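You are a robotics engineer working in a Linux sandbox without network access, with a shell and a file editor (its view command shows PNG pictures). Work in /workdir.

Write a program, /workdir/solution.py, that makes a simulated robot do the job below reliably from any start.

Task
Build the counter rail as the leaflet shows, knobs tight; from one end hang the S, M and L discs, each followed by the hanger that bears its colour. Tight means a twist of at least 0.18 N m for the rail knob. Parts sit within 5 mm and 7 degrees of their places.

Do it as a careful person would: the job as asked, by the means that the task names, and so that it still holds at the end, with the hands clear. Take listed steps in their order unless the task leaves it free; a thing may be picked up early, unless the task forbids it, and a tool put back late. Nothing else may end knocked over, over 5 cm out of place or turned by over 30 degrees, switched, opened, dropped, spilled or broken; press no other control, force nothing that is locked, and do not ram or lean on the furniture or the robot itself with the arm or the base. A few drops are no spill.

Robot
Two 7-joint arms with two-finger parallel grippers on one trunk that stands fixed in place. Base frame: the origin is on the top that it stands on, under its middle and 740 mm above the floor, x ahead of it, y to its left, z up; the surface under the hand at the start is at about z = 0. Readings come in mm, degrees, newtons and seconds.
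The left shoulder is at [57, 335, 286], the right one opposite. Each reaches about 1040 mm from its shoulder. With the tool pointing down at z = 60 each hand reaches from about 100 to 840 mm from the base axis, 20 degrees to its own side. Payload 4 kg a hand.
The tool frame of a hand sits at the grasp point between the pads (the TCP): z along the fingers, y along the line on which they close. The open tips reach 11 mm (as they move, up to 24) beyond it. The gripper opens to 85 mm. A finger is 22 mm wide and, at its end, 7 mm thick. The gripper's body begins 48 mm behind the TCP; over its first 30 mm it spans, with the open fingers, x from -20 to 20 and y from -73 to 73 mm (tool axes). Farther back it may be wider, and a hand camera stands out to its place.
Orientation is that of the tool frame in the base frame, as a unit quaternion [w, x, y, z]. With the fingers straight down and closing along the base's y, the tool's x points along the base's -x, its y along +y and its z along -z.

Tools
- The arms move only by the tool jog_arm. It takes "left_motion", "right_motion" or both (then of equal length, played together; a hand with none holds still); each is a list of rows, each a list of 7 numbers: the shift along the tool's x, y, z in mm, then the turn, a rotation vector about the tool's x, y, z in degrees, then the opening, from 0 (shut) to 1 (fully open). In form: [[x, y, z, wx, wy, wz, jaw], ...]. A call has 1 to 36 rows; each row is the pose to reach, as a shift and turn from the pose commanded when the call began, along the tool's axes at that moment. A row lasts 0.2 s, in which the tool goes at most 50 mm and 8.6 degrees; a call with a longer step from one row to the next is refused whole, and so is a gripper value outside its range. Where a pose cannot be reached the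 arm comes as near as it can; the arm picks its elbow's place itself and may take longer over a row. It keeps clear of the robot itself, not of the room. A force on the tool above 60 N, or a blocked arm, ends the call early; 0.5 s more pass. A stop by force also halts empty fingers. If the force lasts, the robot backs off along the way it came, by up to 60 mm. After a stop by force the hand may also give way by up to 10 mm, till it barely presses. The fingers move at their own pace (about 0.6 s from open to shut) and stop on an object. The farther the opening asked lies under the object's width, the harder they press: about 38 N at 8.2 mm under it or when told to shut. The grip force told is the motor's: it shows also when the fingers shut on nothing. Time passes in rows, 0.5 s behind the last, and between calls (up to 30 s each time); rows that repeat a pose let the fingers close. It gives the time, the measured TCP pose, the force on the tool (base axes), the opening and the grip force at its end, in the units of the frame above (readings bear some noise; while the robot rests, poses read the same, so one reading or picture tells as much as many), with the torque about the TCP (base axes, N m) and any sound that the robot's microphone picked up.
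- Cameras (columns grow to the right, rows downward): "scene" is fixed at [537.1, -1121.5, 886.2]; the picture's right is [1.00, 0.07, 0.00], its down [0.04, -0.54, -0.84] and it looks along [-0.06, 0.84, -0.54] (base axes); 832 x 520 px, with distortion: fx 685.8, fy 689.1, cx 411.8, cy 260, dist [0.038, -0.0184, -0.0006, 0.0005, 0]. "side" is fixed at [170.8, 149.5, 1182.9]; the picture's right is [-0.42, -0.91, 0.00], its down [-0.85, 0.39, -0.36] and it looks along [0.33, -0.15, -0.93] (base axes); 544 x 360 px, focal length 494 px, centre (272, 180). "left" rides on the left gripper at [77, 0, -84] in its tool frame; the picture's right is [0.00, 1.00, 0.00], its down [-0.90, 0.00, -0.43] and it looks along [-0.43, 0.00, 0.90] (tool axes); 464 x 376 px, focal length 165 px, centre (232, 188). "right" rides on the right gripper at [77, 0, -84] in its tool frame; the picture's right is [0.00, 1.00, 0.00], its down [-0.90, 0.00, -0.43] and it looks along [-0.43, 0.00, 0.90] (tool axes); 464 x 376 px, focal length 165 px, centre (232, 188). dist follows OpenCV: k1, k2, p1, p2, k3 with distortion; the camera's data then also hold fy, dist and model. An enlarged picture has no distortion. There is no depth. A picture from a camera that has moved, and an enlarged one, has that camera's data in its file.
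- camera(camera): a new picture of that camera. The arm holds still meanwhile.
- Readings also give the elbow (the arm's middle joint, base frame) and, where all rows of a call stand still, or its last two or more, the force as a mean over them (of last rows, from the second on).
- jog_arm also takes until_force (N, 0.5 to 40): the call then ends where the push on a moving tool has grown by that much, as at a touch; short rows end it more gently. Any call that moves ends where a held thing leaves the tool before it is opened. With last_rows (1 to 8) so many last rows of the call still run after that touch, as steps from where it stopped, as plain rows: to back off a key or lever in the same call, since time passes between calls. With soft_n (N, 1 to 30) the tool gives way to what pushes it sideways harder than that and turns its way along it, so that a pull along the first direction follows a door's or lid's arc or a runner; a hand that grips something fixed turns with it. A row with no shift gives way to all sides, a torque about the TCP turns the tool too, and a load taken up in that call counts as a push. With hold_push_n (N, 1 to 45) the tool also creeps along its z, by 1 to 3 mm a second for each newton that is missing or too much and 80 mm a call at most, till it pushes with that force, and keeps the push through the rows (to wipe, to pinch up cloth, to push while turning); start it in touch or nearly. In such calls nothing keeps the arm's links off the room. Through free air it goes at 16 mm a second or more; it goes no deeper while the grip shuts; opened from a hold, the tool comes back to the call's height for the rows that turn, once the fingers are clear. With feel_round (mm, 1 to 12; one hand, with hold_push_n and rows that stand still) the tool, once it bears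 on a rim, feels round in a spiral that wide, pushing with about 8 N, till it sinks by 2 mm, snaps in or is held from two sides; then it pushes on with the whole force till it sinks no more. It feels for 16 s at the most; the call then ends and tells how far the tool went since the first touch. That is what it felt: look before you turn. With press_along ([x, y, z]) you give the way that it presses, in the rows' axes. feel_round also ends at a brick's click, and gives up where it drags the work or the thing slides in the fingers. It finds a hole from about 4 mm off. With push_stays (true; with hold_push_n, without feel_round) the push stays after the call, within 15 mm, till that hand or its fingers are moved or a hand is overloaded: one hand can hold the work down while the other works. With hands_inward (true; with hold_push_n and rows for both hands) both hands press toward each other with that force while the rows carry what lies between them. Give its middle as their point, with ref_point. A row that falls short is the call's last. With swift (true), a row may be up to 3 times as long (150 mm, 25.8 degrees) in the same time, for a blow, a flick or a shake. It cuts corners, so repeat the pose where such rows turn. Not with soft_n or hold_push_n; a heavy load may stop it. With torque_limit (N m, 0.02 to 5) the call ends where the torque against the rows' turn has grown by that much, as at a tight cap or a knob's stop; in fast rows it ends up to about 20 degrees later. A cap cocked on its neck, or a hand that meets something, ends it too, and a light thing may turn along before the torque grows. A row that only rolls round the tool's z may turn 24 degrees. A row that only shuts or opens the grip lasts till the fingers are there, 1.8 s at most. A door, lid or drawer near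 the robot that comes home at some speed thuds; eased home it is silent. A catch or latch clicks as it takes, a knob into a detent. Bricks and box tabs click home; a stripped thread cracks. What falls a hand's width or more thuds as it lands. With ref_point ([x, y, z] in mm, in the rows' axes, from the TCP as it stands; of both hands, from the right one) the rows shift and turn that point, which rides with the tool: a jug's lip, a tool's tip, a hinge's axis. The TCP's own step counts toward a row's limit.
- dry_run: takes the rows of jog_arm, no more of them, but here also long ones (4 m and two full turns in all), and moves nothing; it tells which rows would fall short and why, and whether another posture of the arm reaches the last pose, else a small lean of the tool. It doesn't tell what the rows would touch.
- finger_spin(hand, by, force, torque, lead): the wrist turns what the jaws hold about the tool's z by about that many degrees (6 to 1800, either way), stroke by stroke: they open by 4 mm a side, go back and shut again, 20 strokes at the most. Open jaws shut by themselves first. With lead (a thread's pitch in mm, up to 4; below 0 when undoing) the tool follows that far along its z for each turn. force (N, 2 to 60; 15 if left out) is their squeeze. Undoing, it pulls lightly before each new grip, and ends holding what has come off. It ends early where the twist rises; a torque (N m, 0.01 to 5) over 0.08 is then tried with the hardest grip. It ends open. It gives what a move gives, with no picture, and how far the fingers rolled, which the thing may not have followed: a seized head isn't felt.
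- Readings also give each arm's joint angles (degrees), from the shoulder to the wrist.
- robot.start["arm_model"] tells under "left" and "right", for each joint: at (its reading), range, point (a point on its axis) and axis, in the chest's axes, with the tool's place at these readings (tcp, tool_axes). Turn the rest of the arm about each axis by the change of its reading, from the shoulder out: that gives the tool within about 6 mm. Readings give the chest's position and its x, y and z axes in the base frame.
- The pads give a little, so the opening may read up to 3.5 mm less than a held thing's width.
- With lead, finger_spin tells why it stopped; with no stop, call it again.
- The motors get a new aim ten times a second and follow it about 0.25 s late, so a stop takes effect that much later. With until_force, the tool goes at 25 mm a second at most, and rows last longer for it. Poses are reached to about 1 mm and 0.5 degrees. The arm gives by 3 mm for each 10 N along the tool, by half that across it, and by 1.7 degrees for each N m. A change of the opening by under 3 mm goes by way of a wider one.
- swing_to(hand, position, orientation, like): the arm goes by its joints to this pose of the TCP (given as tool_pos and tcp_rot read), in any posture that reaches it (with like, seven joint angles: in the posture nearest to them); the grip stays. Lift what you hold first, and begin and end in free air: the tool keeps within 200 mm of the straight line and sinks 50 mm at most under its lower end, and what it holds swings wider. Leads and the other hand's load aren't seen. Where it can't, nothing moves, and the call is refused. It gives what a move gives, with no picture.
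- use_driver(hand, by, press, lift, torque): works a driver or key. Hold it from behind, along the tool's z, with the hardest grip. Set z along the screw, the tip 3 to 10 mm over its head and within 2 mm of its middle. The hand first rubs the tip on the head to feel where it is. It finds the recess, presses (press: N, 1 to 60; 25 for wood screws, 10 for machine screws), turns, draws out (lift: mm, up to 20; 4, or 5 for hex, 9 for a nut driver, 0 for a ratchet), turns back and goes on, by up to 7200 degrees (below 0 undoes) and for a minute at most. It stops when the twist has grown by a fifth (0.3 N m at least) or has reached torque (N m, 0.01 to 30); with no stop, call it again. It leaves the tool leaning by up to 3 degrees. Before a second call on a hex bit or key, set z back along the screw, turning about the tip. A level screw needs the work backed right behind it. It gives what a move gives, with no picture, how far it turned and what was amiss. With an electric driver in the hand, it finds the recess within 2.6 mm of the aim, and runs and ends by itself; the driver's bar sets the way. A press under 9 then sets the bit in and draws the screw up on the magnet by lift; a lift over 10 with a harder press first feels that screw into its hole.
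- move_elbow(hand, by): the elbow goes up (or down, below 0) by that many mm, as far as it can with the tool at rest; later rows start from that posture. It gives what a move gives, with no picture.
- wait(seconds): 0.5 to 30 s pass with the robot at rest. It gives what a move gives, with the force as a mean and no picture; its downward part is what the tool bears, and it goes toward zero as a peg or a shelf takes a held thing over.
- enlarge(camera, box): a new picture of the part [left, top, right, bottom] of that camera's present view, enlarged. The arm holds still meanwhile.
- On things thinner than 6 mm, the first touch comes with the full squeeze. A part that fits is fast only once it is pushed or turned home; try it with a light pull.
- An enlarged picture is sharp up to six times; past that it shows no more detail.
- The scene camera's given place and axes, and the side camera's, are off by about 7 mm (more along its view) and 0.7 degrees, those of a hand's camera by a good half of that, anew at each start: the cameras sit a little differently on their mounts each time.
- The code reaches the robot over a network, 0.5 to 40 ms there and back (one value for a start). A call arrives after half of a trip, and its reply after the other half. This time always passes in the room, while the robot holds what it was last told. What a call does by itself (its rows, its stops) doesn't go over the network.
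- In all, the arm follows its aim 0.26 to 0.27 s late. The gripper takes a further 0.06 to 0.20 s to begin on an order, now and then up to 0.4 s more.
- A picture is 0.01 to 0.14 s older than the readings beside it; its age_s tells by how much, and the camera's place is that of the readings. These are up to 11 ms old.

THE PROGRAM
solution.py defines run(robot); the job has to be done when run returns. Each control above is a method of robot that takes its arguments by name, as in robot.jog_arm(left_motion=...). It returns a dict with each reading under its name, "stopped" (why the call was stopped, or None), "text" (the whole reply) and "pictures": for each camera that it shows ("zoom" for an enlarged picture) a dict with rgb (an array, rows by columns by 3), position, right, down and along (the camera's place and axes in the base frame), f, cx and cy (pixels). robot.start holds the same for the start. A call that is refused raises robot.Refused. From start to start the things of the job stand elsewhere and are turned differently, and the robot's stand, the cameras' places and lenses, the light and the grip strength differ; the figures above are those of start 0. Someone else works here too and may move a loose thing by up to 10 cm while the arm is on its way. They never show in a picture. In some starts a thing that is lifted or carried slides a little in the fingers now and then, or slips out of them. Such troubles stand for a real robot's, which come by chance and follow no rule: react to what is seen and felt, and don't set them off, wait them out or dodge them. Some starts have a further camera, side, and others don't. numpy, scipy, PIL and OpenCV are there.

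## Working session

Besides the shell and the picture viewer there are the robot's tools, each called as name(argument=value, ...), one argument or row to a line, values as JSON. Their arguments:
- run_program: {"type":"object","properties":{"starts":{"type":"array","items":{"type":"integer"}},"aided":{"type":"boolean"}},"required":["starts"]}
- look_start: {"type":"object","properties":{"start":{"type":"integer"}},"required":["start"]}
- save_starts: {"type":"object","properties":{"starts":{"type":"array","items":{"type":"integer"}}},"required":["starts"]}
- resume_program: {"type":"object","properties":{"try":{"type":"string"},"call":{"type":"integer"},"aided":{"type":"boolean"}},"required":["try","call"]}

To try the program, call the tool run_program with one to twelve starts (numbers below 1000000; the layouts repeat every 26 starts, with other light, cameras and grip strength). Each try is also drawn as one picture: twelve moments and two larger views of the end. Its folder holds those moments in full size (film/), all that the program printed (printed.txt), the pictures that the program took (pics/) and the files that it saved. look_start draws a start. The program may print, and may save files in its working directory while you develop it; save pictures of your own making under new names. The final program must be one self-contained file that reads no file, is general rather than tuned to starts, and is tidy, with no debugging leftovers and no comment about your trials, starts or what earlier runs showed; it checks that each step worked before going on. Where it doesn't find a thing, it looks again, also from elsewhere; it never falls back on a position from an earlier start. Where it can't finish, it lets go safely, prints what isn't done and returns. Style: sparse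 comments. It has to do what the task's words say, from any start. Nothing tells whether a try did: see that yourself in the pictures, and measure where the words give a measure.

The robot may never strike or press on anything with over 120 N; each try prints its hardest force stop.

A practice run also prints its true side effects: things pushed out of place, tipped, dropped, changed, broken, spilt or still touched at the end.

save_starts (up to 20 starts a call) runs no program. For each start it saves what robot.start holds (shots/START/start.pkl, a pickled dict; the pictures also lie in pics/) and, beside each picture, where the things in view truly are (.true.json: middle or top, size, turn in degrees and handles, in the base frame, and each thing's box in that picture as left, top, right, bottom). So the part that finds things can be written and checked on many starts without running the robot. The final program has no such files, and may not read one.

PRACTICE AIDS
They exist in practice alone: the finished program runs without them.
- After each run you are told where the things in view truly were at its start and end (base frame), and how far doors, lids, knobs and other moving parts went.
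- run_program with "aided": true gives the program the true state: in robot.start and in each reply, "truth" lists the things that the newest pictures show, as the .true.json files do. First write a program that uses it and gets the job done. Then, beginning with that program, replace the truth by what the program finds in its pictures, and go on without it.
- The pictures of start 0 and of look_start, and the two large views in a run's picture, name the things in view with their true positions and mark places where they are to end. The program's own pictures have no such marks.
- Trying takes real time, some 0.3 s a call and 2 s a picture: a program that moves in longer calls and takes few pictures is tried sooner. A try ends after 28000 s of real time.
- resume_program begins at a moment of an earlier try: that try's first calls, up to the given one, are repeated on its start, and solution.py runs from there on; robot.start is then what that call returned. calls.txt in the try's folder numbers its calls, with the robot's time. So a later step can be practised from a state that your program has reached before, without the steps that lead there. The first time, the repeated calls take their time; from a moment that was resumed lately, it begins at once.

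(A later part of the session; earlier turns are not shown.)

```bash
cd /workdir; ls; cat mk.sh; cat dev/cfg.py; wc -l src/*.py solution.py
```

```text
dev
mk.sh
pics
pics.bin
runs
shots
solution.py
src
src_v1
src_v2
src_v3
src_v4
start0
survey.py
cd /workdir; cat src/a_base.py src/b_shapes.py src/b_sight.py src/b_survey.py src/c_hand.py src/d_parts.py src/e_job.py "$@" > solution.py; python -c "import ast;exec(open('solution.py').read())" && wc -l solution.py

SALT, LAST, CAP = 'e', 10, 2300
def WHICH(rng): return [rng.choice([2, 3, 3])] + rng.sample([5, 6, 7], 2) + rng.sample([8, 9, 10], 1)
   107 src/a_base.py
   170 src/b_shapes.py
   230 src/b_sight.py
    82 src/b_survey.py
   197 src/c_hand.py
   314 src/d_parts.py
   648 src/e_job.py
  1862 solution.py
  3610 total
```

run_program(
  starts=[400,401,402,403,404,405],
  aided=true,
)

```text
start 400: the program ran to its end; ended at 1493 s after 1133 calls; force stops 0; side effects: none; picture: runs/041_start400/film.png
truly, at the start (base frame, mm): rail upright middle [629.0, 290.0, 117.0], turned 45.0 degrees; rail upright middle [693.0, 353.0, 117.0], turned 45.0 degrees; notched bar middle [580.0, -57.0, 29.0], turned 45.0 degrees; yellow size disc middle [774.0, 293.0, 48.0], turned 45.0 degrees; small child hanger middle [266.0, -215.0, 86.0], turned 45.0 degrees; green size disc middle [697.0, 216.0, 48.0], turned 45.0 degrees; medium child hanger middle [227.0, -254.0, 86.0], turned 45.0 degrees; red size disc middle [735.0, 254.0, 48.0], turned 45.0 degrees; large child hanger middle [304.0, -176.0, 86.0], turned 45.0 degrees; rail knob middle [774.0, 145.0, 25.0], turned 45.0 degrees; rail knob middle [838.0, 208.0, 25.0], turned 45.0 degrees; rail foot middle [488.0, 35.0, 26.0],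 turned 45.0 degrees; rail board middle [502.0, 21.0, 32.0], turned 45.0 degrees
truly, at the end (base frame, mm): rail upright middle [354.0, -99.0, 121.0], turned 45.0 degrees; rail upright middle [622.0, 170.0, 121.0], turned -45.0 degrees; notched bar middle [489.0, 36.0, 205.0], turned 45.0 degrees; yellow size disc middle [401.0, -52.0, 202.0], turned 45.0 degrees; small child hanger middle [347.0, 123.0, 44.0], turned -30.0 degrees; green size disc middle [472.0, 18.0, 202.0], turned 46.0 degrees; medium child hanger middle [227.0, -254.0, 86.0], turned 45.0 degrees; red size disc middle [542.0, 88.0, 202.0], turned -135.0 degrees; large child hanger middle [305.0, -176.0, 86.0], turned 45.0 degrees; rail knob middle [354.0, -99.0, 235.0], turned -103.0 degrees; rail knob middle [622.0, 170.0, 235.0], turned -86.0 degrees; rail leaflet middle [267.0, 223.0, 133.0], turned 49.0 degrees

start 401: the program ran to its end; ended at 1392 s after 1053 calls; force stops 0; side effects: none; picture: runs/041_start401/film.png
truly, at the start (base frame, mm): rail upright middle [594.0, 254.0, 117.0], turned 45.0 degrees; rail upright middle [658.0, 318.0, 117.0], turned 45.0 degrees; notched bar middle [544.0, -92.0, 29.0], turned 45.0 degrees; yellow size disc middle [739.0, 258.0, 48.0], turned 45.0 degrees; small child hanger middle [230.0, -251.0, 86.0], turned 45.0 degrees; green size disc middle [661.0, 180.0, 48.0], turned 45.0 degrees; medium child hanger middle [191.0, -290.0, 86.0], turned 45.0 degrees; red size disc middle [700.0, 219.0, 48.0], turned 45.0 degrees; large child hanger middle [269.0, -212.0, 86.0], turned 45.0 degrees; rail knob middle [739.0, 109.0, 25.0], turned 45.0 degrees; rail knob middle [803.0, 173.0, 25.0], turned 45.0 degrees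; rail foot middle [453.0, 0.0, 26.0], turned 45.0 degrees; rail board middle [467.0, -14.0, 32.0], turned 45.0 degrees
truly, at the end (base frame, mm): rail upright middle [318.0, -135.0, 121.0], turned 45.0 degrees; rail upright middle [587.0, 134.0, 121.0], turned 45.0 degrees; notched bar middle [453.0, 0.0, 205.0], turned 45.0 degrees; yellow size disc middle [366.0, -87.0, 202.0], turned -135.0 degrees; small child hanger middle [399.0, -57.0, 139.0], turned 49.0 degrees; green size disc middle [436.0, -16.0, 202.0], turned 45.0 degrees; medium child hanger middle [318.0, -20.0, 32.0], turned 163.0 degrees; red size disc middle [507.0, 53.0, 202.0], turned 45.0 degrees; large child hanger middle [541.0, 89.0, 139.0], turned 45.0 degrees; rail knob middle [318.0, -135.0, 235.0], turned -141.0 degrees; rail knob middle [587.0, 134.0, 235.0], turned 179.0 degrees; rail leaflet middle [288.0, 245.0, 133.0], turned 41.0 degrees

start 402: the program ran to its end; ended at 1636 s after 1087 calls; force stops 0; side effects: disc medium on the floor; picture: runs/041_start402/film.png
truly, at the start (base frame, mm): rail upright middle [594.0, 254.0, 117.0], turned 45.0 degrees; rail upright middle [658.0, 318.0, 117.0], turned 45.0 degrees; notched bar middle [544.0, -92.0, 29.0], turned 45.0 degrees; yellow size disc middle [739.0, 258.0, 48.0], turned 45.0 degrees; small child hanger middle [230.0, -251.0, 86.0], turned 45.0 degrees; green size disc middle [661.0, 180.0, 48.0], turned 45.0 degrees; medium child hanger middle [191.0, -290.0, 86.0], turned 45.0 degrees; red size disc middle [700.0, 219.0, 48.0], turned 45.0 degrees; large child hanger middle [269.0, -212.0, 86.0], turned 45.0 degrees; rail knob middle [739.0, 109.0, 25.0], turned 45.0 degrees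; rail knob middle [803.0, 173.0, 25.0], turned 45.0 degrees; rail foot middle [453.0, 0.0, 26.0], turned 45.0 degrees; rail board middle [467.0, -14.0, 32.0], turned 45.0 degrees; rail leaflet middle [285.0, 243.0, 133.0], turned 37.0 degrees
truly, at the end (base frame, mm): rail upright middle [318.0, -135.0, 121.0], turned 45.0 degrees; rail upright middle [587.0, 134.0, 121.0], turned 45.0 degrees; notched bar middle [453.0, 0.0, 205.0], turned 45.0 degrees; yellow size disc middle [365.0, -89.0, 202.0], turned 46.0 degrees; small child hanger middle [398.0, -52.0, 139.0], turned 45.0 degrees; green size disc middle [1406.0, -410.0, -703.0], turned 60.0 degrees; medium child hanger middle [118.0, -74.0, 9.0], turned -63.0 degrees; red size disc middle [637.0, 183.0, 35.0], turned 45.0 degrees; large child hanger middle [268.0, -213.0, 86.0], turned 45.0 degrees; rail knob middle [318.0, -135.0, 235.0], turned 158.0 degrees; rail knob middle [587.0, 134.0, 235.0], turned -158.0 degrees; rail foot middle [452.0, 0.0, 26.0], turned 45.0 degrees; rail leaflet middle [285.0, 243.0, 133.0], turned 37.0 degrees; rail board middle [467.0, -14.0, 32.0], turned 45.0 degrees

start 403: the program ran to its end; ended at 480 s after 357 calls; force stops 0; side effects: none; picture: runs/041_start403/film.png
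truly, at the start (base frame, mm): rail upright middle [629.0, 290.0, 117.0], turned 45.0 degrees; rail upright middle [693.0, 354.0, 117.0], turned 45.0 degrees; notched bar middle [580.0, -57.0, 29.0], turned 45.0 degrees; yellow size disc middle [774.0, 293.0, 48.0], turned 45.0 degrees; small child hanger middle [266.0, -215.0, 86.0], turned 45.0 degrees; green size disc middle [697.0, 216.0, 48.0], turned 45.0 degrees; medium child hanger middle [227.0, -254.0, 86.0], turned 45.0 degrees; red size disc middle [735.0, 255.0, 48.0], turned 45.0 degrees; large child hanger middle [304.0, -176.0, 86.0], turned 45.0 degrees; rail knob middle [774.0, 145.0, 25.0], turned 45.0 degrees; rail knob middle [838.0, 209.0, 25.0], turned 45.0 degrees; rail foot middle [488.0, 35.0, 26.0], turned 45.0 degrees; rail board middle [502.0, 21.0, 32.0], turned 45.0 degrees
truly, at the end (base frame, mm): rail upright middle [354.0, -99.0, 121.0], turned 45.0 degrees; rail upright middle [622.0, 170.0, 121.0], turned -46.0 degrees; notched bar middle [546.0, -23.0, 22.0], turned 45.0 degrees; yellow size disc middle [774.0, 293.0, 48.0], turned 45.0 degrees; small child hanger middle [266.0, -215.0, 86.0], turned 45.0 degrees; green size disc middle [697.0, 216.0, 48.0], turned 45.0 degrees; medium child hanger middle [227.0, -254.0, 86.0], turned 45.0 degrees; red size disc middle [735.0, 255.0, 48.0], turned 45.0 degrees; large child hanger middle [305.0, -176.0, 86.0], turned 45.0 degrees; rail knob middle [774.0, 145.0, 25.0], turned 45.0 degrees; rail knob middle [838.0, 209.0, 25.0], turned 45.0 degrees; rail leaflet middle [274.0, 203.0, 133.0], turned 44.0 degrees

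start 404: the program ran to its end; ended at 1609 s after 1195 calls; force stops 0; side effects: none; picture: runs/041_start404/film.png
truly, at the start (base frame, mm): rail upright middle [629.0, 290.0, 117.0], turned 45.0 degrees; rail upright middle [693.0, 353.0, 117.0], turned 45.0 degrees; notched bar middle [580.0, -57.0, 29.0], turned 45.0 degrees; yellow size disc middle [774.0, 293.0, 48.0], turned 45.0 degrees; small child hanger middle [266.0, -215.0, 86.0], turned 45.0 degrees; green size disc middle [697.0, 216.0, 48.0], turned 45.0 degrees; medium child hanger middle [227.0, -254.0, 86.0], turned 45.0 degrees; red size disc middle [735.0, 254.0, 48.0], turned 45.0 degrees; large child hanger middle [304.0, -176.0, 86.0], turned 45.0 degrees; rail knob middle [774.0, 145.0, 25.0], turned 45.0 degrees; rail knob middle [838.0, 208.0, 25.0], turned 45.0 degrees; rail foot middle [488.0, 35.0, 26.0], turned 45.0 degrees; rail board middle [502.0, 21.0, 32.0], turned 45.0 degrees
truly, at the end (base frame, mm): rail upright middle [353.0, -99.0, 121.0], turned 45.0 degrees; rail upright middle [622.0, 169.0, 121.0], turned -45.0 degrees; notched bar middle [489.0, 35.0, 205.0], turned 45.0 degrees; yellow size disc middle [401.0, -52.0, 202.0], turned -135.0 degrees; small child hanger middle [433.0, -17.0, 139.0], turned 45.0 degrees; green size disc middle [472.0, 18.0, 202.0], turned 45.0 degrees; medium child hanger middle [504.0, 54.0, 139.0], turned 45.0 degrees; red size disc middle [543.0, 89.0, 202.0], turned 45.0 degrees; large child hanger middle [575.0, 125.0, 139.0], turned 45.0 degrees; rail knob middle [353.0, -99.0, 235.0], turned 162.0 degrees; rail knob middle [622.0, 169.0, 235.0], turned 136.0 degrees

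start 405: the program ran to its end; ended at 1436 s after 1147 calls; force stops 0; side effects: none; picture: runs/041_start405/film.png
truly, at the start (base frame, mm): rail upright middle [629.0, 290.0, 117.0], turned 45.0 degrees; rail upright middle [693.0, 353.0, 117.0], turned 45.0 degrees; notched bar middle [580.0, -57.0, 29.0], turned 45.0 degrees; yellow size disc middle [774.0, 293.0, 48.0], turned 45.0 degrees; small child hanger middle [266.0, -215.0, 86.0], turned 45.0 degrees; green size disc middle [697.0, 216.0, 48.0], turned 45.0 degrees; medium child hanger middle [227.0, -254.0, 86.0], turned 45.0 degrees; red size disc middle [735.0, 254.0, 48.0], turned 45.0 degrees; large child hanger middle [304.0, -176.0, 86.0], turned 45.0 degrees; rail knob middle [774.0, 145.0, 25.0], turned 45.0 degrees; rail knob middle [838.0, 208.0, 25.0], turned 45.0 degrees; rail foot middle [488.0, 35.0, 26.0], turned 45.0 degrees; rail board middle [502.0, 21.0, 32.0], turned 45.0 degrees
truly, at the end (base frame, mm): rail upright middle [354.0, -99.0, 121.0], turned 45.0 degrees; rail upright middle [622.0, 170.0, 121.0], turned -45.0 degrees; notched bar middle [488.0, 35.0, 205.0], turned 45.0 degrees; yellow size disc middle [715.0, 300.0, 29.0], turned -45.0 degrees; small child hanger middle [434.0, -17.0, 139.0], turned 45.0 degrees; green size disc middle [469.0, 16.0, 202.0], turned 45.0 degrees; medium child hanger middle [505.0, 53.0, 139.0], turned 45.0 degrees; red size disc middle [540.0, 87.0, 202.0], turned 45.0 degrees; large child hanger middle [574.0, 125.0, 139.0], turned 45.0 degrees; rail knob middle [354.0, -99.0, 235.0], turned -155.0 degrees; rail knob middle [622.0, 170.0, 235.0], turned -136.0 degrees; rail leaflet middle [296.0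, 240.0, 133.0], turned 42.0 degrees
```

```bash
cd /workdir; for s in 400 401 402 403 405; do echo == $s; grep -n -i -E "drop|not done|Not|gave|fail|slip" runs/041_start$s/printed.txt | cut -c1-220 | head -20; tail -n 3 runs/041_start$s/printed.txt | cut -c1-300; done; cat dev/drop3.py; cat dev/rp.sh
```

```text
== 400
44:   299 FORCED DROP at [-190.1  -37.6  244.5]
45:first knob: the part slipped in the fingers
90:   578 FORCED DROP at [280.    1.1 198.7]
91:green disc: the part slipped in the fingers
107:green disc: the part slipped in the fingers
130:   840 FORCED DROP at [271.9  -8.5 207.7]
131:red disc: the part slipped in the fingers
183:  1237 FORCED DROP at [-332.6  -20.9  307.6]
184:yellow hanger: the part slipped in the fingers
219:GAVE UP yellow hanger steps
222:Not done: yellow hanger, green hanger, red hanger



== 401
45:   282 FORCED DROP at [ -95.3 -105.7   55.4]
46:first knob: the part slipped in the fingers
84:   508 FORCED DROP at [278.2  -5.4 207.7]
85:yellow disc: the part slipped in the fingers
120:   745 FORCED DROP at [275.6 -19.3 158.8]
121:green disc: the part slipped in the fingers
159:   995 FORCED DROP at [-34.1 114.9 244.6]
160:green hanger: the part slipped in the fingers
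175:green hanger: the part slipped in the fingers
204:GAVE UP green hanger steps



== 402
45:   294 FORCED DROP at [ 229.3 -103.9   54.2]
46:first knob: the part slipped in the fingers
91:   566 FORCED DROP at [274.6 -29.  183.4]
92:green disc: the part slipped in the fingers
115:GAVE UP green disc searches
120:   712 FORCED DROP at [238.1  -2.5 279.2]
121:red disc: the part slipped in the fingers
154:GAVE UP red disc searches
171:  1091 FORCED DROP at [-274.5   73.1  348.1]
172:green hanger: the part slipped in the fingers
191:green hanger: the green hanger is not where it was
226:GAVE UP green hanger steps
229:Stopped, as the part slipped in the fingers.
230:Not done: green hanger, red hanger



== 403
33:   228 FORCED DROP at [  1.  -83.1  85.6]
34:bar: the part slipped in the fingers
45:   279 TRUTH   None notched bar [ -0.  -82.4  21.8] yaw 0.00 tilt 90 109
49:bar: the bar cannot be reached
60:   400 TRUTH   None notched bar [ -0.  -82.4  21.8] yaw 0.00 tilt 90 144
64:bar: the bar cannot be reached
65:GAVE UP bar searches
67:Not done: bar, first knob, second knob, yellow disc, green disc, red disc, yellow hanger, green hanger, red hanger



== 405
19:first upright: the part slipped in the fingers
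46:first upright: the part slipped in the fingers
74:   448 FORCED DROP at [-151.6 -106.5   56. ]
75:first knob: the part slipped in the fingers
113:   672 FORCED DROP at [307.9 -10.9 158.1]
114:yellow disc: the part slipped in the fingers
126:yellow disc: the yellow disc cannot be reached
142:   872 FORCED DROP at [297.9 -29.2 178.6]
143:green disc: the part slipped in the fingers
173:yellow disc: the yellow disc is not where it was
174:GAVE UP yellow disc searches
179:  1131 FORCED DROP at [-74.7  90.6 196.1]
180:yellow hanger: the part slipped in the fingers




import random, sys
ARM = {'rows': None, 'todo': None}
_play = Hand.play
def __play(self, poses, **options):
    if ARM['rows'] is not None and self.holds:
        if ARM['rows'] < len(poses):
            n, ARM['rows'] = ARM['rows'], None
            if n > 12: _play(self, poses[:n - 12], **options); poses, n = poses[n - 12:], 12
            rows = [[*between(np.eye(4), inv(self.aim) @ T).tolist(), (0 if k < n else (self.holds + 6) / 85)] for k, T in enumerate((poses + poses[-1:] * 4)[:n + 4])]
            self.call('jog_arm', **{f'{self.name}_motion': rows}); self.aim = poses[:n + 4][-1]
            print(f"{self.readings['t']:6.0f} FORCED DROP at", between(np.eye(4), inv(JOB[0].foot) @ poses[min(n + 1, len(poses) - 1)] @ JOB[0].load(self).held)[:3])
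            poses = poses[n + 4:][:10] or [self.aim]; poses = poses + poses[-1:] * (5 - len(poses))
        else:
            ARM['rows'] -= len(poses)
    return _play(self, poses, **options)
Hand.play = __play
_go = Job.go
def __go(self, hand, goal, jaw=None, lanes=()):
    part = self.load(hand)
    if ARM['todo'] is None and self.hangers:
        ARM['rng'] = random.Random(str(self.left.robot.start['left_joint angles']) + SALT); ARM['todo'] = [self.parts[k] for k in WHICH(ARM['rng'])]
    if part and part in ARM['todo'] and (part not in self.knobs or goal[2, 3] > 150):
        ARM['todo'].remove(part); ARM['rows'] = ARM['rng'].randint(0, {Hanger: 32, Disc: 17, Bar: 18}.get(type(part), 45 if part is self.knobs[0] else 30 if part is self.uprights[0] else 14 if part in self.uprights else 24))
    _go(self, hand, goal, jaw, lanes)
Job.go = __go
def tighten(self, knob): self.tight.add(knob)
Job.tighten = tighten; Knob.seated = 234.5; Knob.play = 3
_in_place, _adv2, COUNT = Job.in_place, Job.advance, collections.Counter()
def in_place(self, part): return (part in SKIPPED or self.parts.index(part) > LAST and bool(self.hangers) and IN_BUILD()) or _in_place(self, part)
def IN_BUILD():
    f = sys._getframe(2)
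    return f.f_code.co_name == 'build' or f.f_back.f_code.co_name == 'build' and f.f_code.co_name == '<genexpr>'
SKIPPED = set()
Job.in_place = in_place
def adv(self, part):
    COUNT[part] += 1
    if self.readings['t'] > CAP: raise DeadEnd('time cap')
    try:
        if COUNT[part] > 9: raise DeadEnd('steps')
        _adv2(self, part)
    except DeadEnd as e:
        print('GAVE UP', part.name, e)
        lost = self.lost() or [part]
        if part.hand or any(p not in (*self.discs, *self.hangers, *self.knobs) for p in lost): raise
        for p in lost:
            SKIPPED.add(p); p.pose = shift(z=-900) if p.pose is None else p.pose
Job.advance = adv
_res = Job.look_over
def res(self, stands):
    n, skipped = len(LOG), {p: p.pose for p in SKIPPED}
    if len(stands) < 4: return []
    if self.readings['t'] > CAP or COUNT[self.readings['t'] // 1e9, tuple(self.lost())] > 1: raise DeadEnd('searches')
    COUNT[0, tuple(self.lost())] += 1
    for p in SKIPPED: p.sure = -1
    try: return _res(self, stands)
    finally:
        seen = {}
        for e in LOG[n:]:
            for t in e['truth'] or []: seen[t['name'], tuple(np.round(np.array(t['centre']) / 15))] = t
        for t in seen.values():
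            if any(k in t['name'] for k in ('knob', 'disc', 'upright', 'bar', 'hanger')) and not (t['tilt'] < 5 and any(p.pose is not None and norm((p.pose[:3, 3] - t['centre'])[:2]) < 6 for p in self.parts)):
                note('TRUTH', None, t['name'], apply(inv(self.foot), t['centre']), 'yaw', wrap(t['yaw'] - 45.), 'tilt', t['tilt'], n)
Job.look_over = res
awk -v b=${2:-0} -v c=${3:-99999} '$1+0>0{t=$1} t>=b&&t<=c' runs/$1/printed.txt | grep -v -E '^$|^ +[0-9]+ (still|seek|letters|spin'"${4}"')' | sed -E 's/ +/ /g; s/(-?[0-9]+)\.[0-9]? /\1 /g; s/the part slipped in the fingers/slip/; s/\[ /[/g; s/ pics.*//' | cut -c1-110 | uniq
```

```bash
cd /workdir; cat src/e_job.py
```

```text
# Finding things

POSTS = {'left': shift(320, 300, 350) @ turn(z=242) @ turn(y=-25) @ down(0),
         'right': shift(-330, -340, 400) @ turn(z=25) @ turn(y=-60) @ down(180)}
RIGHT_STANDS = [shift(-200, -60, 320) @ down(60), shift(-200, -40, 320) @ turn(x=-20) @ down(170), shift(-160, -60, 320) @ down(260)]
LEFT_STANDS = [shift(330, 210, 345) @ turn(x=-15) @ down(130), shift(360, 60, 345) @ down(90), shift(150, 70, 330) @ turn(y=-28) @ down(90),
               shift(200, -30, 345) @ down(90), shift(20, -110, 320) @ turn(x=-10) @ down(90), shift(-180, -30, 345) @ down(90),
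               shift(-360, 40, 345) @ down(90), shift(-200, 130, 345) @ turn(y=25) @ down(90), shift(-100, 0, 320) @ turn(y=-22) @ down(20),
               shift(0, 80, 345) @ down(90), shift(60, 0, 320) @ turn(x=-22) @ down(190)]
INKS = ('blue', 'green', 'red', 'yellow', 'dark', 'metal', 'plumb')
HOVER, DOUBT = 70, 0.28


class Job:
    def __init__(self, robot):
        self.readings = dict(robot.start)
        self.hands = self.left, self.right = [Hand(robot, name, self.readings) for name in ('left', 'right')]
        self.left.other, self.right.other = self.right, self.left
        self.uprights, self.knobs = ([kind(f'{side} {kind.__name__.lower()}', x) for side, x in zip(('first', 'second'), SOCKETS)] for kind in (Upright, Knob))
        self.bar, self.discs, self.hangers = Bar('bar', 0), [Disc(colour) for colour in ('yellow', 'green', 'red')], []
        self.foot, self.leaflet, self.holders, self.background, self.tight = None, None, NOTHING, None, set()

    @property
    def parts(self):
        return [*self.uprights, self.bar, *self.knobs, *self.discs, *self.hangers]

    def lost(self):
        return [part for part in self.parts if part.pose is None]

    def load(self, hand):
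        return next((part for part in self.parts if part.hand is hand), None)

    def find_foot(self):
        """Finds the foot and the leaflet, and calibrates the hand cameras; gives the views of the kit taken on the way."""
        owners = {hand.name: hand for hand in self.hands}
        views = [View(picture, self.hands, owners.get(name)) for name, picture in self.readings['pictures'].items()]
        for hand in self.hands:
            hand.travel(at_height(hand.aim, 345))
            if hand.tangled():
                hand.unwind(at_height(hand.aim, 400))
        for attempt in range(3):
            foot = Survey(views, shift(550) @ turn(z=90), ['wood']).search(FOOT, 0)[0][0]
            foot = foot @ turn(z=180 * (foot[:2, 1] @ foot[:2, 3] > 0))
            sockets, kit = [], []
            for hand, stand in [(self.right, T) for T in RIGHT_STANDS + [POSTS['right']]] + [(self.left, T) for T in LEFT_STANDS]:
                hand.travel(foot @ shift(y=-15 * attempt) @ stand)
                hand.rest()
                kit += self.overview(hand)
                if -350 < stand[0, 3] < 300:
                    sockets += [hand.look(apply(foot, point), size + 30 * attempt) for point, size in FOOT.close_ups]
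            try:
                self.foot = calibrate(self.hands, foot, sockets)
                self.leaflet = find_leaflet(self.foot, kit[::2])
                return kit
            except Trouble as trouble:
                print(f'Looking again, as {trouble}.')
                views += kit
                self.left.travel(foot @ LEFT_STANDS[0])
        raise DeadEnd('the kit was not found')

    def find_kit(self):
        views = self.find_foot()
        survey = Survey(views, self.foot, INKS)
        survey.keep_to_board()
        self.seek(survey, trusting=True)
        self.find_lost()
        views += [self.right.look(disc.pose[:3, 3], 125) for disc in self.discs]
        merits = {disc: letter_merits(disc, views) for disc in self.discs}
        self.discs = max(itertools.permutations(self.discs), key=lambda discs: sum(merits[disc][letter] for disc, letter in zip(discs, 'SML')))
        note('letters', None, str([(disc.colour, [round(float(m), 2) for m in merits[disc].values()]) for disc in self.discs]))
        for disc, span, x, next_x in zip(self.discs, (107, 122, 137), NOTCHES[::2], NOTCHES[1::2]):
            disc.station = x
            self.hangers.append(Hanger(disc.colour, span, next_x))
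        self.seek(survey, trusting=True)
        self.holders = np.vstack([apply(part.pose, part.holder) for part in self.parts if part.pose is not None])
        self.background, survey.views = survey, None

    def find_lost(self):
        for aside in ((0, 0), (25, 30), (-25, -30), (-30, 25), (30, -25)):
            if self.lost():
                survey = Survey(self.look_over([shift(*aside) @ stand for stand in LEFT_STANDS]), self.foot, INKS)
                if self.background:
                    survey.discount(self.background)
                self.seek(survey)
        if self.lost():
            raise DeadEnd(f'the {self.lost()[0].name} was not found')

    def overview(self, hand):
        return [hand.look(), hand.look(apply(hand.pose(), [0, 0, 320]), 520)]

    def look_over(self, stands):
        """Views of the table from these stands. Parts that have moved are measured anew, or count as lost."""
        self.park(self.right)
        views = self.overview(self.right)
        for stand in stands:
            self.go(self.left, self.foot @ stand)
            self.left.rest()
            views += self.overview(self.left)
        self.follow_foot(views[1::2])
        if len(stands) == len(LEFT_STANDS):
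            with contextlib.suppress(Trouble):
                self.leaflet = find_leaflet(self.foot, views[::2])
        for part in self.parts:
            fast = self.in_place(part) and (part in self.uprights or self.tight and part in (self.bar, *self.knobs))
            if part.pose is not None and not fast:
                pose, score = fit(part.shape, [part.pose], views[1::2], (2, 2, 2, 2, 2, 2))
                note('still', part, pose, score)
                if score < part.sure or norm(pose[:3, 3] - part.pose[:3, 3]) > 3:
                    self.inspect(part, part.pose)
        return views

    def follow_foot(self, views):
        """Where the foot has been pushed, all that is mounted has gone with it."""
        foot, score = fit(FOOT, scattered(self.foot, (8, 8, 0, 0, 0, 1.5), 20), views, (20, 20, 0.01, 0.01, 0.01, 5))
        note('foot', None, foot, score)
        if score > 0.4 and apart(foot, self.foot) > 2:
            for part in filter(self.in_place, self.parts):
                part.pose = foot @ inv(self.foot) @ part.pose
            self.foot = foot

    def plausible(self, part, pose):
        """Whether the part could rest so: ahead of the robot, on something, and not in it."""
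        room, points = self.room(self.left, part, alone=True), apply(pose, part.shape.points)
        heights = points[:, 2] - room.ground(points)
        others = [apply(other.pose, other.shape.points) for other in self.parts if other is not part and other.pose is not None]
        sunk = (heights < -8) | (cKDTree(np.vstack(others + [np.zeros(3)])).query(points)[0] < 5)
        return pose[0, 3] > 40 and sunk.mean() < 0.3 and (heights.min() < 20 or room.near(points, 20))

    def guesses(self, survey, part, height=None):
        """The likeliest poses of the part in the survey, as (merit, support, pose)."""
        views, spread = survey.views[1::2], (6, 6, 6, 6, 6, 10) if height is None else (6, 6, 2, 2, 2, 10)
        twins = part.shape.twins[0] if isinstance(part, (Upright, Hanger)) else [np.eye(4)]
        trials = [(*fit(part.shape, [pose @ twin for twin in twins], views, spread), merit) for pose, merit in survey.search(part.shape, height)]
        trials = sorted((trial for trial in trials if self.plausible(part, trial[0])), key=lambda trial: -trial[1] ** 2 * trial[2])[:3]
        trials = [(*settle(part.shape, pose, views, spread), merit) for pose, score, merit in trials if score > 0.6 * trials[0][1]]
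        return [(merit * score ** 2, score, pose) for pose, score, merit in trials]

    def seek(self, survey, trusting=False):
        """Finds the lost parts. With `trusting`, a clear match of a part that stands as in the kit needs no closer look."""
        survey.erase(FOOT, self.foot)
        for part in self.parts:
            if part.pose is not None:
                survey.erase(part.shape, part.pose)
        standing = {}
        for part in self.lost():
            standing[part] = self.guesses(survey, part, part.stowed)
            _, score, pose = max(standing[part], key=lambda guess: guess[0], default=(0, 0, None))
            note('seek', part, pose, score)
            if trusting and score > part.sure:
                part.pose = pose
                survey.erase(part.shape, pose)
        for part in self.lost():
            tried, guesses = [], [guess for guess in standing[part] if self.plausible(part, guess[2])] + self.guesses(survey, part)
            if part.station is not None:
                pose, score = fit(part.shape, [self.foot @ shift(part.station, 0, part.seated)], survey.views[1::2], (2, 2, 4, 4, 4, 4))
                guesses += [(1, score, pose)] * int(score > part.sure and self.plausible(part, pose))
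            for _, score, pose in sorted(guesses, key=lambda guess: -guess[0])[:4]:
                note('guess', part, pose, score)
                points = apply(pose, part.shape.points)
                if score > 0.08 and all(tree.query(points)[0].mean() > 5 for tree in tried) and self.inspect(part, pose):
                    survey.erase(part.shape, part.pose)
                    break
                tried.append(cKDTree(points))
            else:
                part.sure = max(part.sure - 0.04, DOUBT)
        for pair in (self.uprights, self.knobs):
            if not any(part.pose is None or self.in_place(part) for part in pair):
                pair[0].pose, pair[1].pose = sorted((part.pose for part in pair), key=lambda T: (inv(self.foot) @ T)[0, 3])

    def vantage(self, hand, part, azimuth):
        """A free pose from which the hand's camera sees the part from about that side."""
        point, options = apply(part.pose, part.shape.points.mean(0)), []
        room, around = self.room(hand), self.room(hand, part)
        lowest = 260 if self.lost() or not self.hangers else 0
        for distance, slant, aside in itertools.product((230, 320, 420), (50, 35, 20), (0, -30, 30)):
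            side = turn(z=azimuth + aside)
            way = (side @ turn(y=slant))[:3, 2]
            hidden = around.near(point + np.outer(range(25, distance, 6), way), 8)
            for lean, yaw in itertools.product((0, 20, 40), range(0, 360, 45)):
                tool = side @ turn(y=lean) @ down(yaw)
                tool = placed(tool, point + distance * way - apply(tool, CAMERA[:3, 3]))
                x, y, z = apply(inv(tool @ CAMERA), point)
                if abs(x) < 0.7 * z and -0.7 * z < y < 0.1 * z and tool[2, 3] > lowest:
                    options.append((distance / 5 - slant + abs(aside) / 2 + lean / 3 + 100 * hidden + hand.strain(tool), tool))
        for cost, tool in sorted(options, key=lambda option: option[0]):
            if cost < np.inf and all(room.free(shift(z=up) @ tool, 85, 25) for up in (0, 70, 140)):
                return tool
        raise NoWay('there is no view from that side')

    def inspect(self, part, guess):
        """Looks at a likely place from several sides; sets the part's pose, and tells whether it is there."""
        part.pose, views, sides = guess, [], [0, 90, 180, 270]
        for hand in self.hands:
            for side in list(sides) if len(sides) > 1 else ():
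                with contextlib.suppress(Trouble):
                    self.untangle(hand)
                    self.park(hand.other)
                    self.go(hand, self.vantage(hand, part, side))
                    hand.rest()
                    views += self.close_views(part, [hand])
                    sides.remove(side)
        pose, score = settle(part.shape, guess, views, (5, 5, 5, 4, 4, 4), part.shape.twins) if views else (None, 0)
        for _ in range(2 * (part in self.knobs and score > 0)):
            pose, score = tilted_knob(pose, views)
        note('inspect', part, pose, score, views)
        if score < part.sure or not self.plausible(part, pose):
            part.pose = None
            return False
        part.pose, part.sure = pose, min(part.sure, max(score - 0.15, DOUBT))
        return True

    def close_views(self, part, hands=None):
        spots = [(apply(part.pose, point), size) for point, size in part.shape.close_ups]
        views = [hand.look(point, size) for hand in hands or self.hands for point, size in spots if hand.faces(point)]
        screens = [(FOOT, self.foot)] + [(disc.shape, disc.pose) for disc in self.discs if disc is not part and disc.pose is not None]
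        for view in views:
            view.blockers += [(inv(pose), shape.solid) for shape, pose in screens]
        return views

    def spot(self, part, spread=(4, 4, 1.5, 3, 3, 5), hands=None, count=5, axes=np.eye(4)):
        """Measures a part that is at rest; gives how far it is from where it was thought to be. `hands` are round it
        already, and may hide it."""
        views = self.close_views(part, hands)
        pose, score = fit(part.shape, scattered(part.pose, spread, count, axes), views, spread, axes) if views else (None, 0)
        note('spot', part, pose, score, views)
        if score < part.sure - 0.1 * bool(hands or part.hand):
            if hands:
                return 0
            part.pose = None
            raise Trouble(f'the {part.name} is not where it was')
        moved, part.pose = norm(pose[:3, 3] - part.pose[:3, 3]), pose
        return moved

    def feel(self, part):
        """Measures how the part sits in the fingers. Where that is unclear, the other hand looks from close by."""
        hand, toured = part.hand, False
        hand.rest()
        tool, part.pose = hand.pose(), hand.pose() @ part.held
        views = self.close_views(part)
        pose, score = pose_in_fingers(part, views)
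        for side in (270, 180, 0, 90):
            if score < part.sure + 0.05:
                with contextlib.suppress(Trouble):
                    self.go(hand.other, self.vantage(hand.other, part, side))
                    hand.other.rest()
                    views, toured = views + self.close_views(part, [hand.other]), True
                    pose, score = pose_in_fingers(part, views)
        note('feel', part, pose, score, views, float(hand.read('force')[2]), hand.width())
        if score > part.sure - 0.1:
            part.pose, part.held, hand.holds = pose, inv(tool) @ pose, hand.width()
        if toured:
            part.sure = min(part.sure, max(score - 0.1, DOUBT))
            self.park(hand.other)
        if part.pose is not pose:
            self.put_down(part)
            part.pose = None
            raise Trouble(f'the {part.name} is not seen in the hand')

    # Moving about
< truncated lines 262-353 >
... part.pose @ grasp.tool
        if part.hand and not agree(Grasp(inv(part.held), part.hand.holds, part.hand.holds + 12), grasp):
            return None
        return next((gap for gap in (grasp.gap, grasp.width + 8) if room.free(tool, grasp.width + 1, -0.5)
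                     and all(room.free(tool @ shift(z=-back), gap, min(back / 8 - 0.5, 3)) for back in (0, 20, 45, HOVER))), None)

    def choose(self, part):
        """The best (hand, grasp, opening) for taking the part."""
        for hand, grasps, suits in self.wishes(part):
            options, room = [], self.room(hand, alone=not part.hand)
            for grasp in grasps:
                tool = part.pose @ grasp.tool
                lean, failures = angle(tool[:3, 2], -UP), sum(norm(between(tool, other)) < 12 for other in part.failed)
                if lean < (105 if part.hand else 72) and failures < 2:
                    strain = max(hand.strain(tool), hand.strain(hand.drawn_in(tool @ shift(z=-HOVER))))
                    options.append((grasp.cost + strain + 30 * failures + lean ** 2 / (400 if part.hand else 100), grasp))
            for cost, grasp in sorted(options, key=lambda option: option[0]):
                gap = self.opening(part, grasp, room) if cost < np.inf else None
                if gap and suits(grasp):
                    return hand, grasp, gap
        return None, None, None

    def pick(self, part):
        """Takes the part from where it lies, or from the other hand; tells whether there was a grasp for that."""
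        giver = part.hand
        for _ in range(5):
            hand, grasp, gap = self.choose(part)
            if hand is None:
                return False
            note('choose', part, hand.name, part.pose @ grasp.tool, grasp.width, grasp.cost)
            part.failed.append(part.pose @ grasp.tool)
            if not giver:
                self.park(hand.other)
            self.go(hand, part.pose @ grasp.tool @ shift(z=-HOVER), gap)
            hand.rest()
            if self.spot(part, (4, 4, 4 if giver else 1.5, 3, 3, 5)) < 5:
                tool = hand.drawn_in(part.pose @ grasp.tool)
                hand.swing(hand.drawn_in(tool @ shift(z=-HOVER)))
                if hand.touch(tool, 8, speed=25):
                    if norm(hand.aim[:3, 3] - tool[:3, 3]) > 4:
                        raise Trouble('the fingers met something')
                    hand.move(hand.aim @ shift(z=-1))
                if self.spot(part, (1.5, 1.5, 0.3, 0.5, 0.5, 1), self.hands if giver else [hand], 2, hand.aim) < 2.5:
                    break
                hand.move(hand.aim @ shift(z=-HOVER))
            part.failed.pop()
        else:
            raise Trouble(f'the {part.name} does not keep still')
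        pose, part.pose = part.pose, None
        hand.grip(grasp.width)
        part.pose, part.hand, part.grasp, part.held = pose, hand, grasp, inv(hand.pose()) @ pose
        part.held[1, 3] = inv(grasp.tool)[1, 3]
        part.failed.pop()
        part.patience = 4
        if giver:
            self.withdraw(giver, 12)
            self.park(giver)
        elif not self.on_stud(part):
            self.lift(part)
        return True

    def lift(self, part):
        """Lifts the part clear of its holder; where it could hook under another part, only to where it has most room."""
        others = cKDTree(np.vstack([apply(other.pose, other.shape.points) for other in self.parts if other is not part and other.pose is not None]))
        gaps = {up: others.query(apply(shift(z=up) @ part.pose, part.shape.points))[0].min() for up in range(4, part.lift, 3)}
        lift = part.lift if part in self.discs or min(list(gaps.values())[5:]) > 3 else max(list(gaps)[:4], key=lambda up: min(up, gaps[up]))
        if part.hand.touch(shift(z=lift) @ part.hand.aim, 12, speed=25):
            raise Trouble(f'the {part.name} is caught')

    def withdraw(self, hand, room):
        hand.open(hand.width() + room)
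        hand.move(hand.aim @ shift(z=-HOVER))
        hand.rest()

    def release(self, part, room=14):
        hand, part.hand = part.hand, None
        part.pose = hand.pose() @ part.held
        self.withdraw(hand, room)

    def meeting(self, part, grasp):
        """The pose of the part, over the rail, that suits both the hand that holds it and the one that is to take it."""
        giver = part.hand
        tools = {giver: inv(part.held), giver.other: grasp.tool}
        facing = aligned(tools[self.right][:3, 2] - tools[self.left][:3, 2], [0, 1, 0]) @ shift(*-tools[giver][:3, 3])
        options = []
        for x, z, yaw, roll, pitch in itertools.product((0, -80), (340, 400, 450), (0, -30, 30), (0, -25, 25), range(0, 360, 30)):
            pose = shift(self.foot[0, 3] + x, 0, z) @ turn(z=yaw) @ turn(x=roll) @ turn(y=pitch) @ facing
            leans = np.array([angle((pose @ tool)[:3, 2], -UP) for tool in tools.values()])
            if leans.max() < 100:
                strain = sum(hand.strain(pose @ tool @ shift(z=-back)) for hand, tool in tools.items() for back in (0, HOVER))
                options.append((strain + z / 10 + (leans ** 2).sum() / 400, pose))
        rooms, load = {hand: self.room(hand, part, alone=True) for hand in self.hands}, apply(part.held, part.shape.points)
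        return next((pose for cost, pose in sorted(options, key=lambda option: option[0]) if cost < np.inf
                     and all(rooms[hand].free(pose @ tool, 85, 40, load[:None if hand is giver else 0]) for hand, tool in tools.items())), None)

    def offer(self, part):
        """Holds the part out so that the other hand can take it by a better grasp; tells whether there is one."""
        giver = part.hand
        self.park(giver.other)
        own = Grasp(inv(part.held), giver.holds, giver.holds + 18)
        for _, grasps, suits in self.wishes(part):
            for grasp in sorted(grasps, key=lambda grasp: grasp.cost):
                pose = self.meeting(part, grasp) if agree(own, grasp) and part.admits(grasp) and suits(grasp) else None
                if pose is not None:
                    note('offer', part, giver.name, pose @ own.tool, pose @ grasp.tool)
                    self.go(giver, pose @ own.tool)
                    self.feel(part)
                    return True
        return False

    def free_place(self, part):
        """The hand's pose that sets the part on the board within easy reach; a knob as nearly upright as the hand can lean."""
        hand, room = part.hand, self.room(part.hand, part)
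        load = apply(part.held, part.shape.points)
        wanted = placed(aligned(part.pose[:3, 2], UP) @ hand.aim if part in self.knobs else hand.aim, [0, 0, 0])
        axis, lean = unit(np.cross(wanted[:3, 2], -UP)), angle(wanted[:3, 2], -UP)
        spots = sorted(apply(self.foot, grid(range(-360, 361, 30), (-120, -100, -20, 100), [BOARD])), key=lambda spot: norm(spot - part.pose[:3, 3]))
        spots = [spot for spot in spots if not room.near(spot, 45) and self.left.strain(placed(down(self.left.bearing(shift(*spot)) + 180), spot + 120 * UP)) < np.inf]

        def fits(hand, tool):
            return all(room.free(T, part.grasp.gap, 3) and hand.strain(T) < 40 for T in (tool, tool @ shift(z=-HOVER)))

        for picky, most, spot, yaw in itertools.product((True, False), (68, 58, 48, 30, 0), spots, sorted(range(-150, 181, 30), key=abs)):
            level = turn(z=yaw) @ turn(*axis * max(lean - most, 0)) @ wanted
            points = apply(level, load)
            tool = shift(*spot - [*points[:, :2].mean(0), points[:, 2].min()]) @ level
            again = shift(*spot + 14 * UP) @ turn(z=yaw + 180) @ turn(*axis * (lean - 45)) @ wanted @ shift(z=-20)
            if fits(hand, shift(z=4) @ tool) and (lean < most + 10 or not picky or any(fits(self.left, again @ turn(z=flip)) for flip in (0, 180))):
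                if all(room.free(shift(z=up) @ tool, hand.holds, 3, load) for up in (4, 40, 100, 160)):
                    note('put', part, tool @ part.held, lean, most)
                    return tool
        raise NoWay('there is no free place')

    def put_down(self, part):
        """Sets the part on a free place or, failing that, on what is under it."""
        hand = part.hand
        try:
            tool = self.free_place(part)
            self.go(hand, shift(z=30) @ tool)
        except NoWay:
            tool = at_height(hand.aim, 40)
        hand.touch(shift(z=-6) @ tool, 3, speed=20)
        self.release(part, 20)
        if part in self.knobs and angle(part.held[:3, 2], -UP) > 30:
            self.inspect(part, part.pose)

    # Mounting

    def lower(self, part, seat):
        """Lowers the part into its seat by feel, and tries a little to the side where it sticks."""
        hand, rng = self.left, np.random.default_rng(1)
        for attempt, aside in enumerate([(0, 0)] * 2 + [*arc(1.5, 0, 300, 6), *arc(2.8, 30, 330, 6)]):
            twist = rng.choice([-0.3, 0, 0.3]) * (attempt > 1)
            target = seat @ shift(*aside) @ turn(z=twist) @ inv(part.held)
            hand.move(at_height(target, hand.aim[2, 3]))
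            hand.touch(shift(z=-5) @ target, part.push)
            gap = hand.pose()[2, 3] - target[2, 3]
            note('lower', part, hand.pose() @ part.held, attempt, gap)
            if -3.5 < gap < part.play:
                return
            hand.move(shift(z=7) @ hand.aim, speed=25)
            hand.swing(hand.aim)
            if attempt % 4 == 0:
                self.feel(part)
        if part in self.knobs:
            self.put_down(part)
            part.pose = None
        raise Trouble(f'the {part.name} does not go in')

    def tighten(self, knob):
        hand = self.left
        for _ in range(2):
            hand.play([hand.aim @ knob.held @ turn(z=-10 * k) @ inv(knob.held) for k in range(1, 16)], hold_push_n=4)
        knob.held = inv(hand.pose()) @ placed(hand.pose() @ knob.held, [*self.seat(knob)[:2, 3], (hand.pose() @ knob.held)[2, 3]])
        for _ in range(6):
            reply = hand.call('finger_spin', hand=hand.name, by=1800, lead=1.0, force=20, torque=0.28)
            hand.aim, hand.holds, hand.jaw = hand.pose(), None, hand.width()
            note('spin', knob, hand.aim @ knob.held, reply['text'].splitlines()[-1][-110:])
            if 'rose to the torque asked for' in reply['text']:
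                self.tight.add(knob)
                break

    def mount(self, part, seat):
        hand = self.left
        if part in self.knobs:
            part.held = placed(turn(y=180), part.held[:3, 3])
            seat = placed(turn(z=hand.bearing(seat) - 25), seat[:3, 3])
        way = [seat @ T for T in part.approach()]
        gaps = [norm(between(inv(seat) @ T, inv(seat) @ part.pose)[1:]) for T in way]
        if part in self.hangers and min(gaps) < 40 and abs((inv(self.foot) @ part.pose)[0, 3]) < SOCKETS[1]:
            way = way[np.argmin(gaps):]
        else:
            self.go(hand, way[0] @ inv(part.held), lanes=part.lanes)
        if len(way) > 5:
            self.feel(part)
        for pose in way[:-4]:
            hand.move(pose @ inv(part.held), speed=90, spin=20)
        hand.swing(hand.aim)
        self.feel(part)
        if part in self.knobs:
            part.held = placed(turn(y=180), part.held[:3, 3])
        for pose in way[-4:]:
            if hand.touch(pose @ inv(part.held), 5, speed=20):
                note('touched', part, hand.pose() @ part.held)
        self.lower(part, seat)
        self.finish(part)

    def finish(self, part):
        if part in self.knobs:
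            self.tighten(part)
        self.release(part)
        self.spot(part, (2, 2, 4, 3, 3, 4))

    def advance(self, part):
        """One step toward mounting the part, from whatever state it is in."""
        if not part.hand:
            if self.lost():
                return self.find_lost()
            if not self.pick(part):
                part.blocked += 1
                part.pose = None
                raise (Trouble if part.blocked < 3 else DeadEnd)(f'the {part.name} cannot be reached')
        part.patience -= 1
        if part.patience < 0:
            return self.put_down(part)
        if self.on_stud(part) and part.hand is self.left and part.grasp in part.grasps:
            return self.finish(part)
        self.feel(part)
        if part.hand is self.left and part.grasp in part.grasps:
            seat = self.best_seat(part, part.held, self.room(self.left, part, alone=True), -4)
            if seat is not None:
                self.park(self.right)
                return self.mount(part, seat)
        if part in self.knobs or not (self.offer(part) and self.pick(part)):
            self.put_down(part)

    def recover(self):
        """Finds out which hand still holds its part, and opens the others a little."""
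        for hand in self.hands:
            part = self.load(hand)
            if part and hand.jaw == 0 and hand.width() > 2:
                hand.holds = hand.width()
            else:
                if part:
                    part.hand = part.pose = None
                if hand.jaw == 0:
                    hand.open(hand.width() + 16)
            self.untangle(hand)

    def next_part(self):
        """The next part in the leaflet's order; within one of its steps, one that is out of reach may wait."""
        waiting = [part for part in self.parts if not self.in_place(part)]
        return min((part for part in waiting if type(part) is type(waiting[0])), key=lambda part: (not part.hand, part.blocked), default=None)

    def build(self):
        self.find_kit()
        steps, checked = collections.Counter(), False
        while True:
            part = self.next_part()
            if part is None and checked:
                return
            steps[part] += 1
            if steps[part] > 14:
                raise DeadEnd('it does not get any further')
            try:
                self.recover()
                if part is None:
                    self.look_over(LEFT_STANDS[-3:])
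                else:
                    self.advance(part)
                checked = part is None
            except Trouble as trouble:
                print(f'{part.name if part else "last look"}: {trouble}')

    def leave(self):
        """Sets down what a hand still holds, and takes the hands away."""
        if self.leaflet is None:
            return
        self.recover()
        for part in self.parts:
            if part.hand:
                part.pose = part.hand.pose() @ part.held
                self.put_down(part)
        for hand in self.hands:
            self.park(hand)


def run(robot):
    job = Job(robot)
    for stage in (job.build, job.leave):
        try:
            stage()
        except (Trouble, DeadEnd) as trouble:
            print(f'Stopped, as {trouble}.')
    undone = [part.name for part in job.parts if not job.in_place(part)] + ['hangers'] * (not job.hangers)
    print('Not done: ' + ', '.join(undone) if undone else 'The rail is built and hung.')
```

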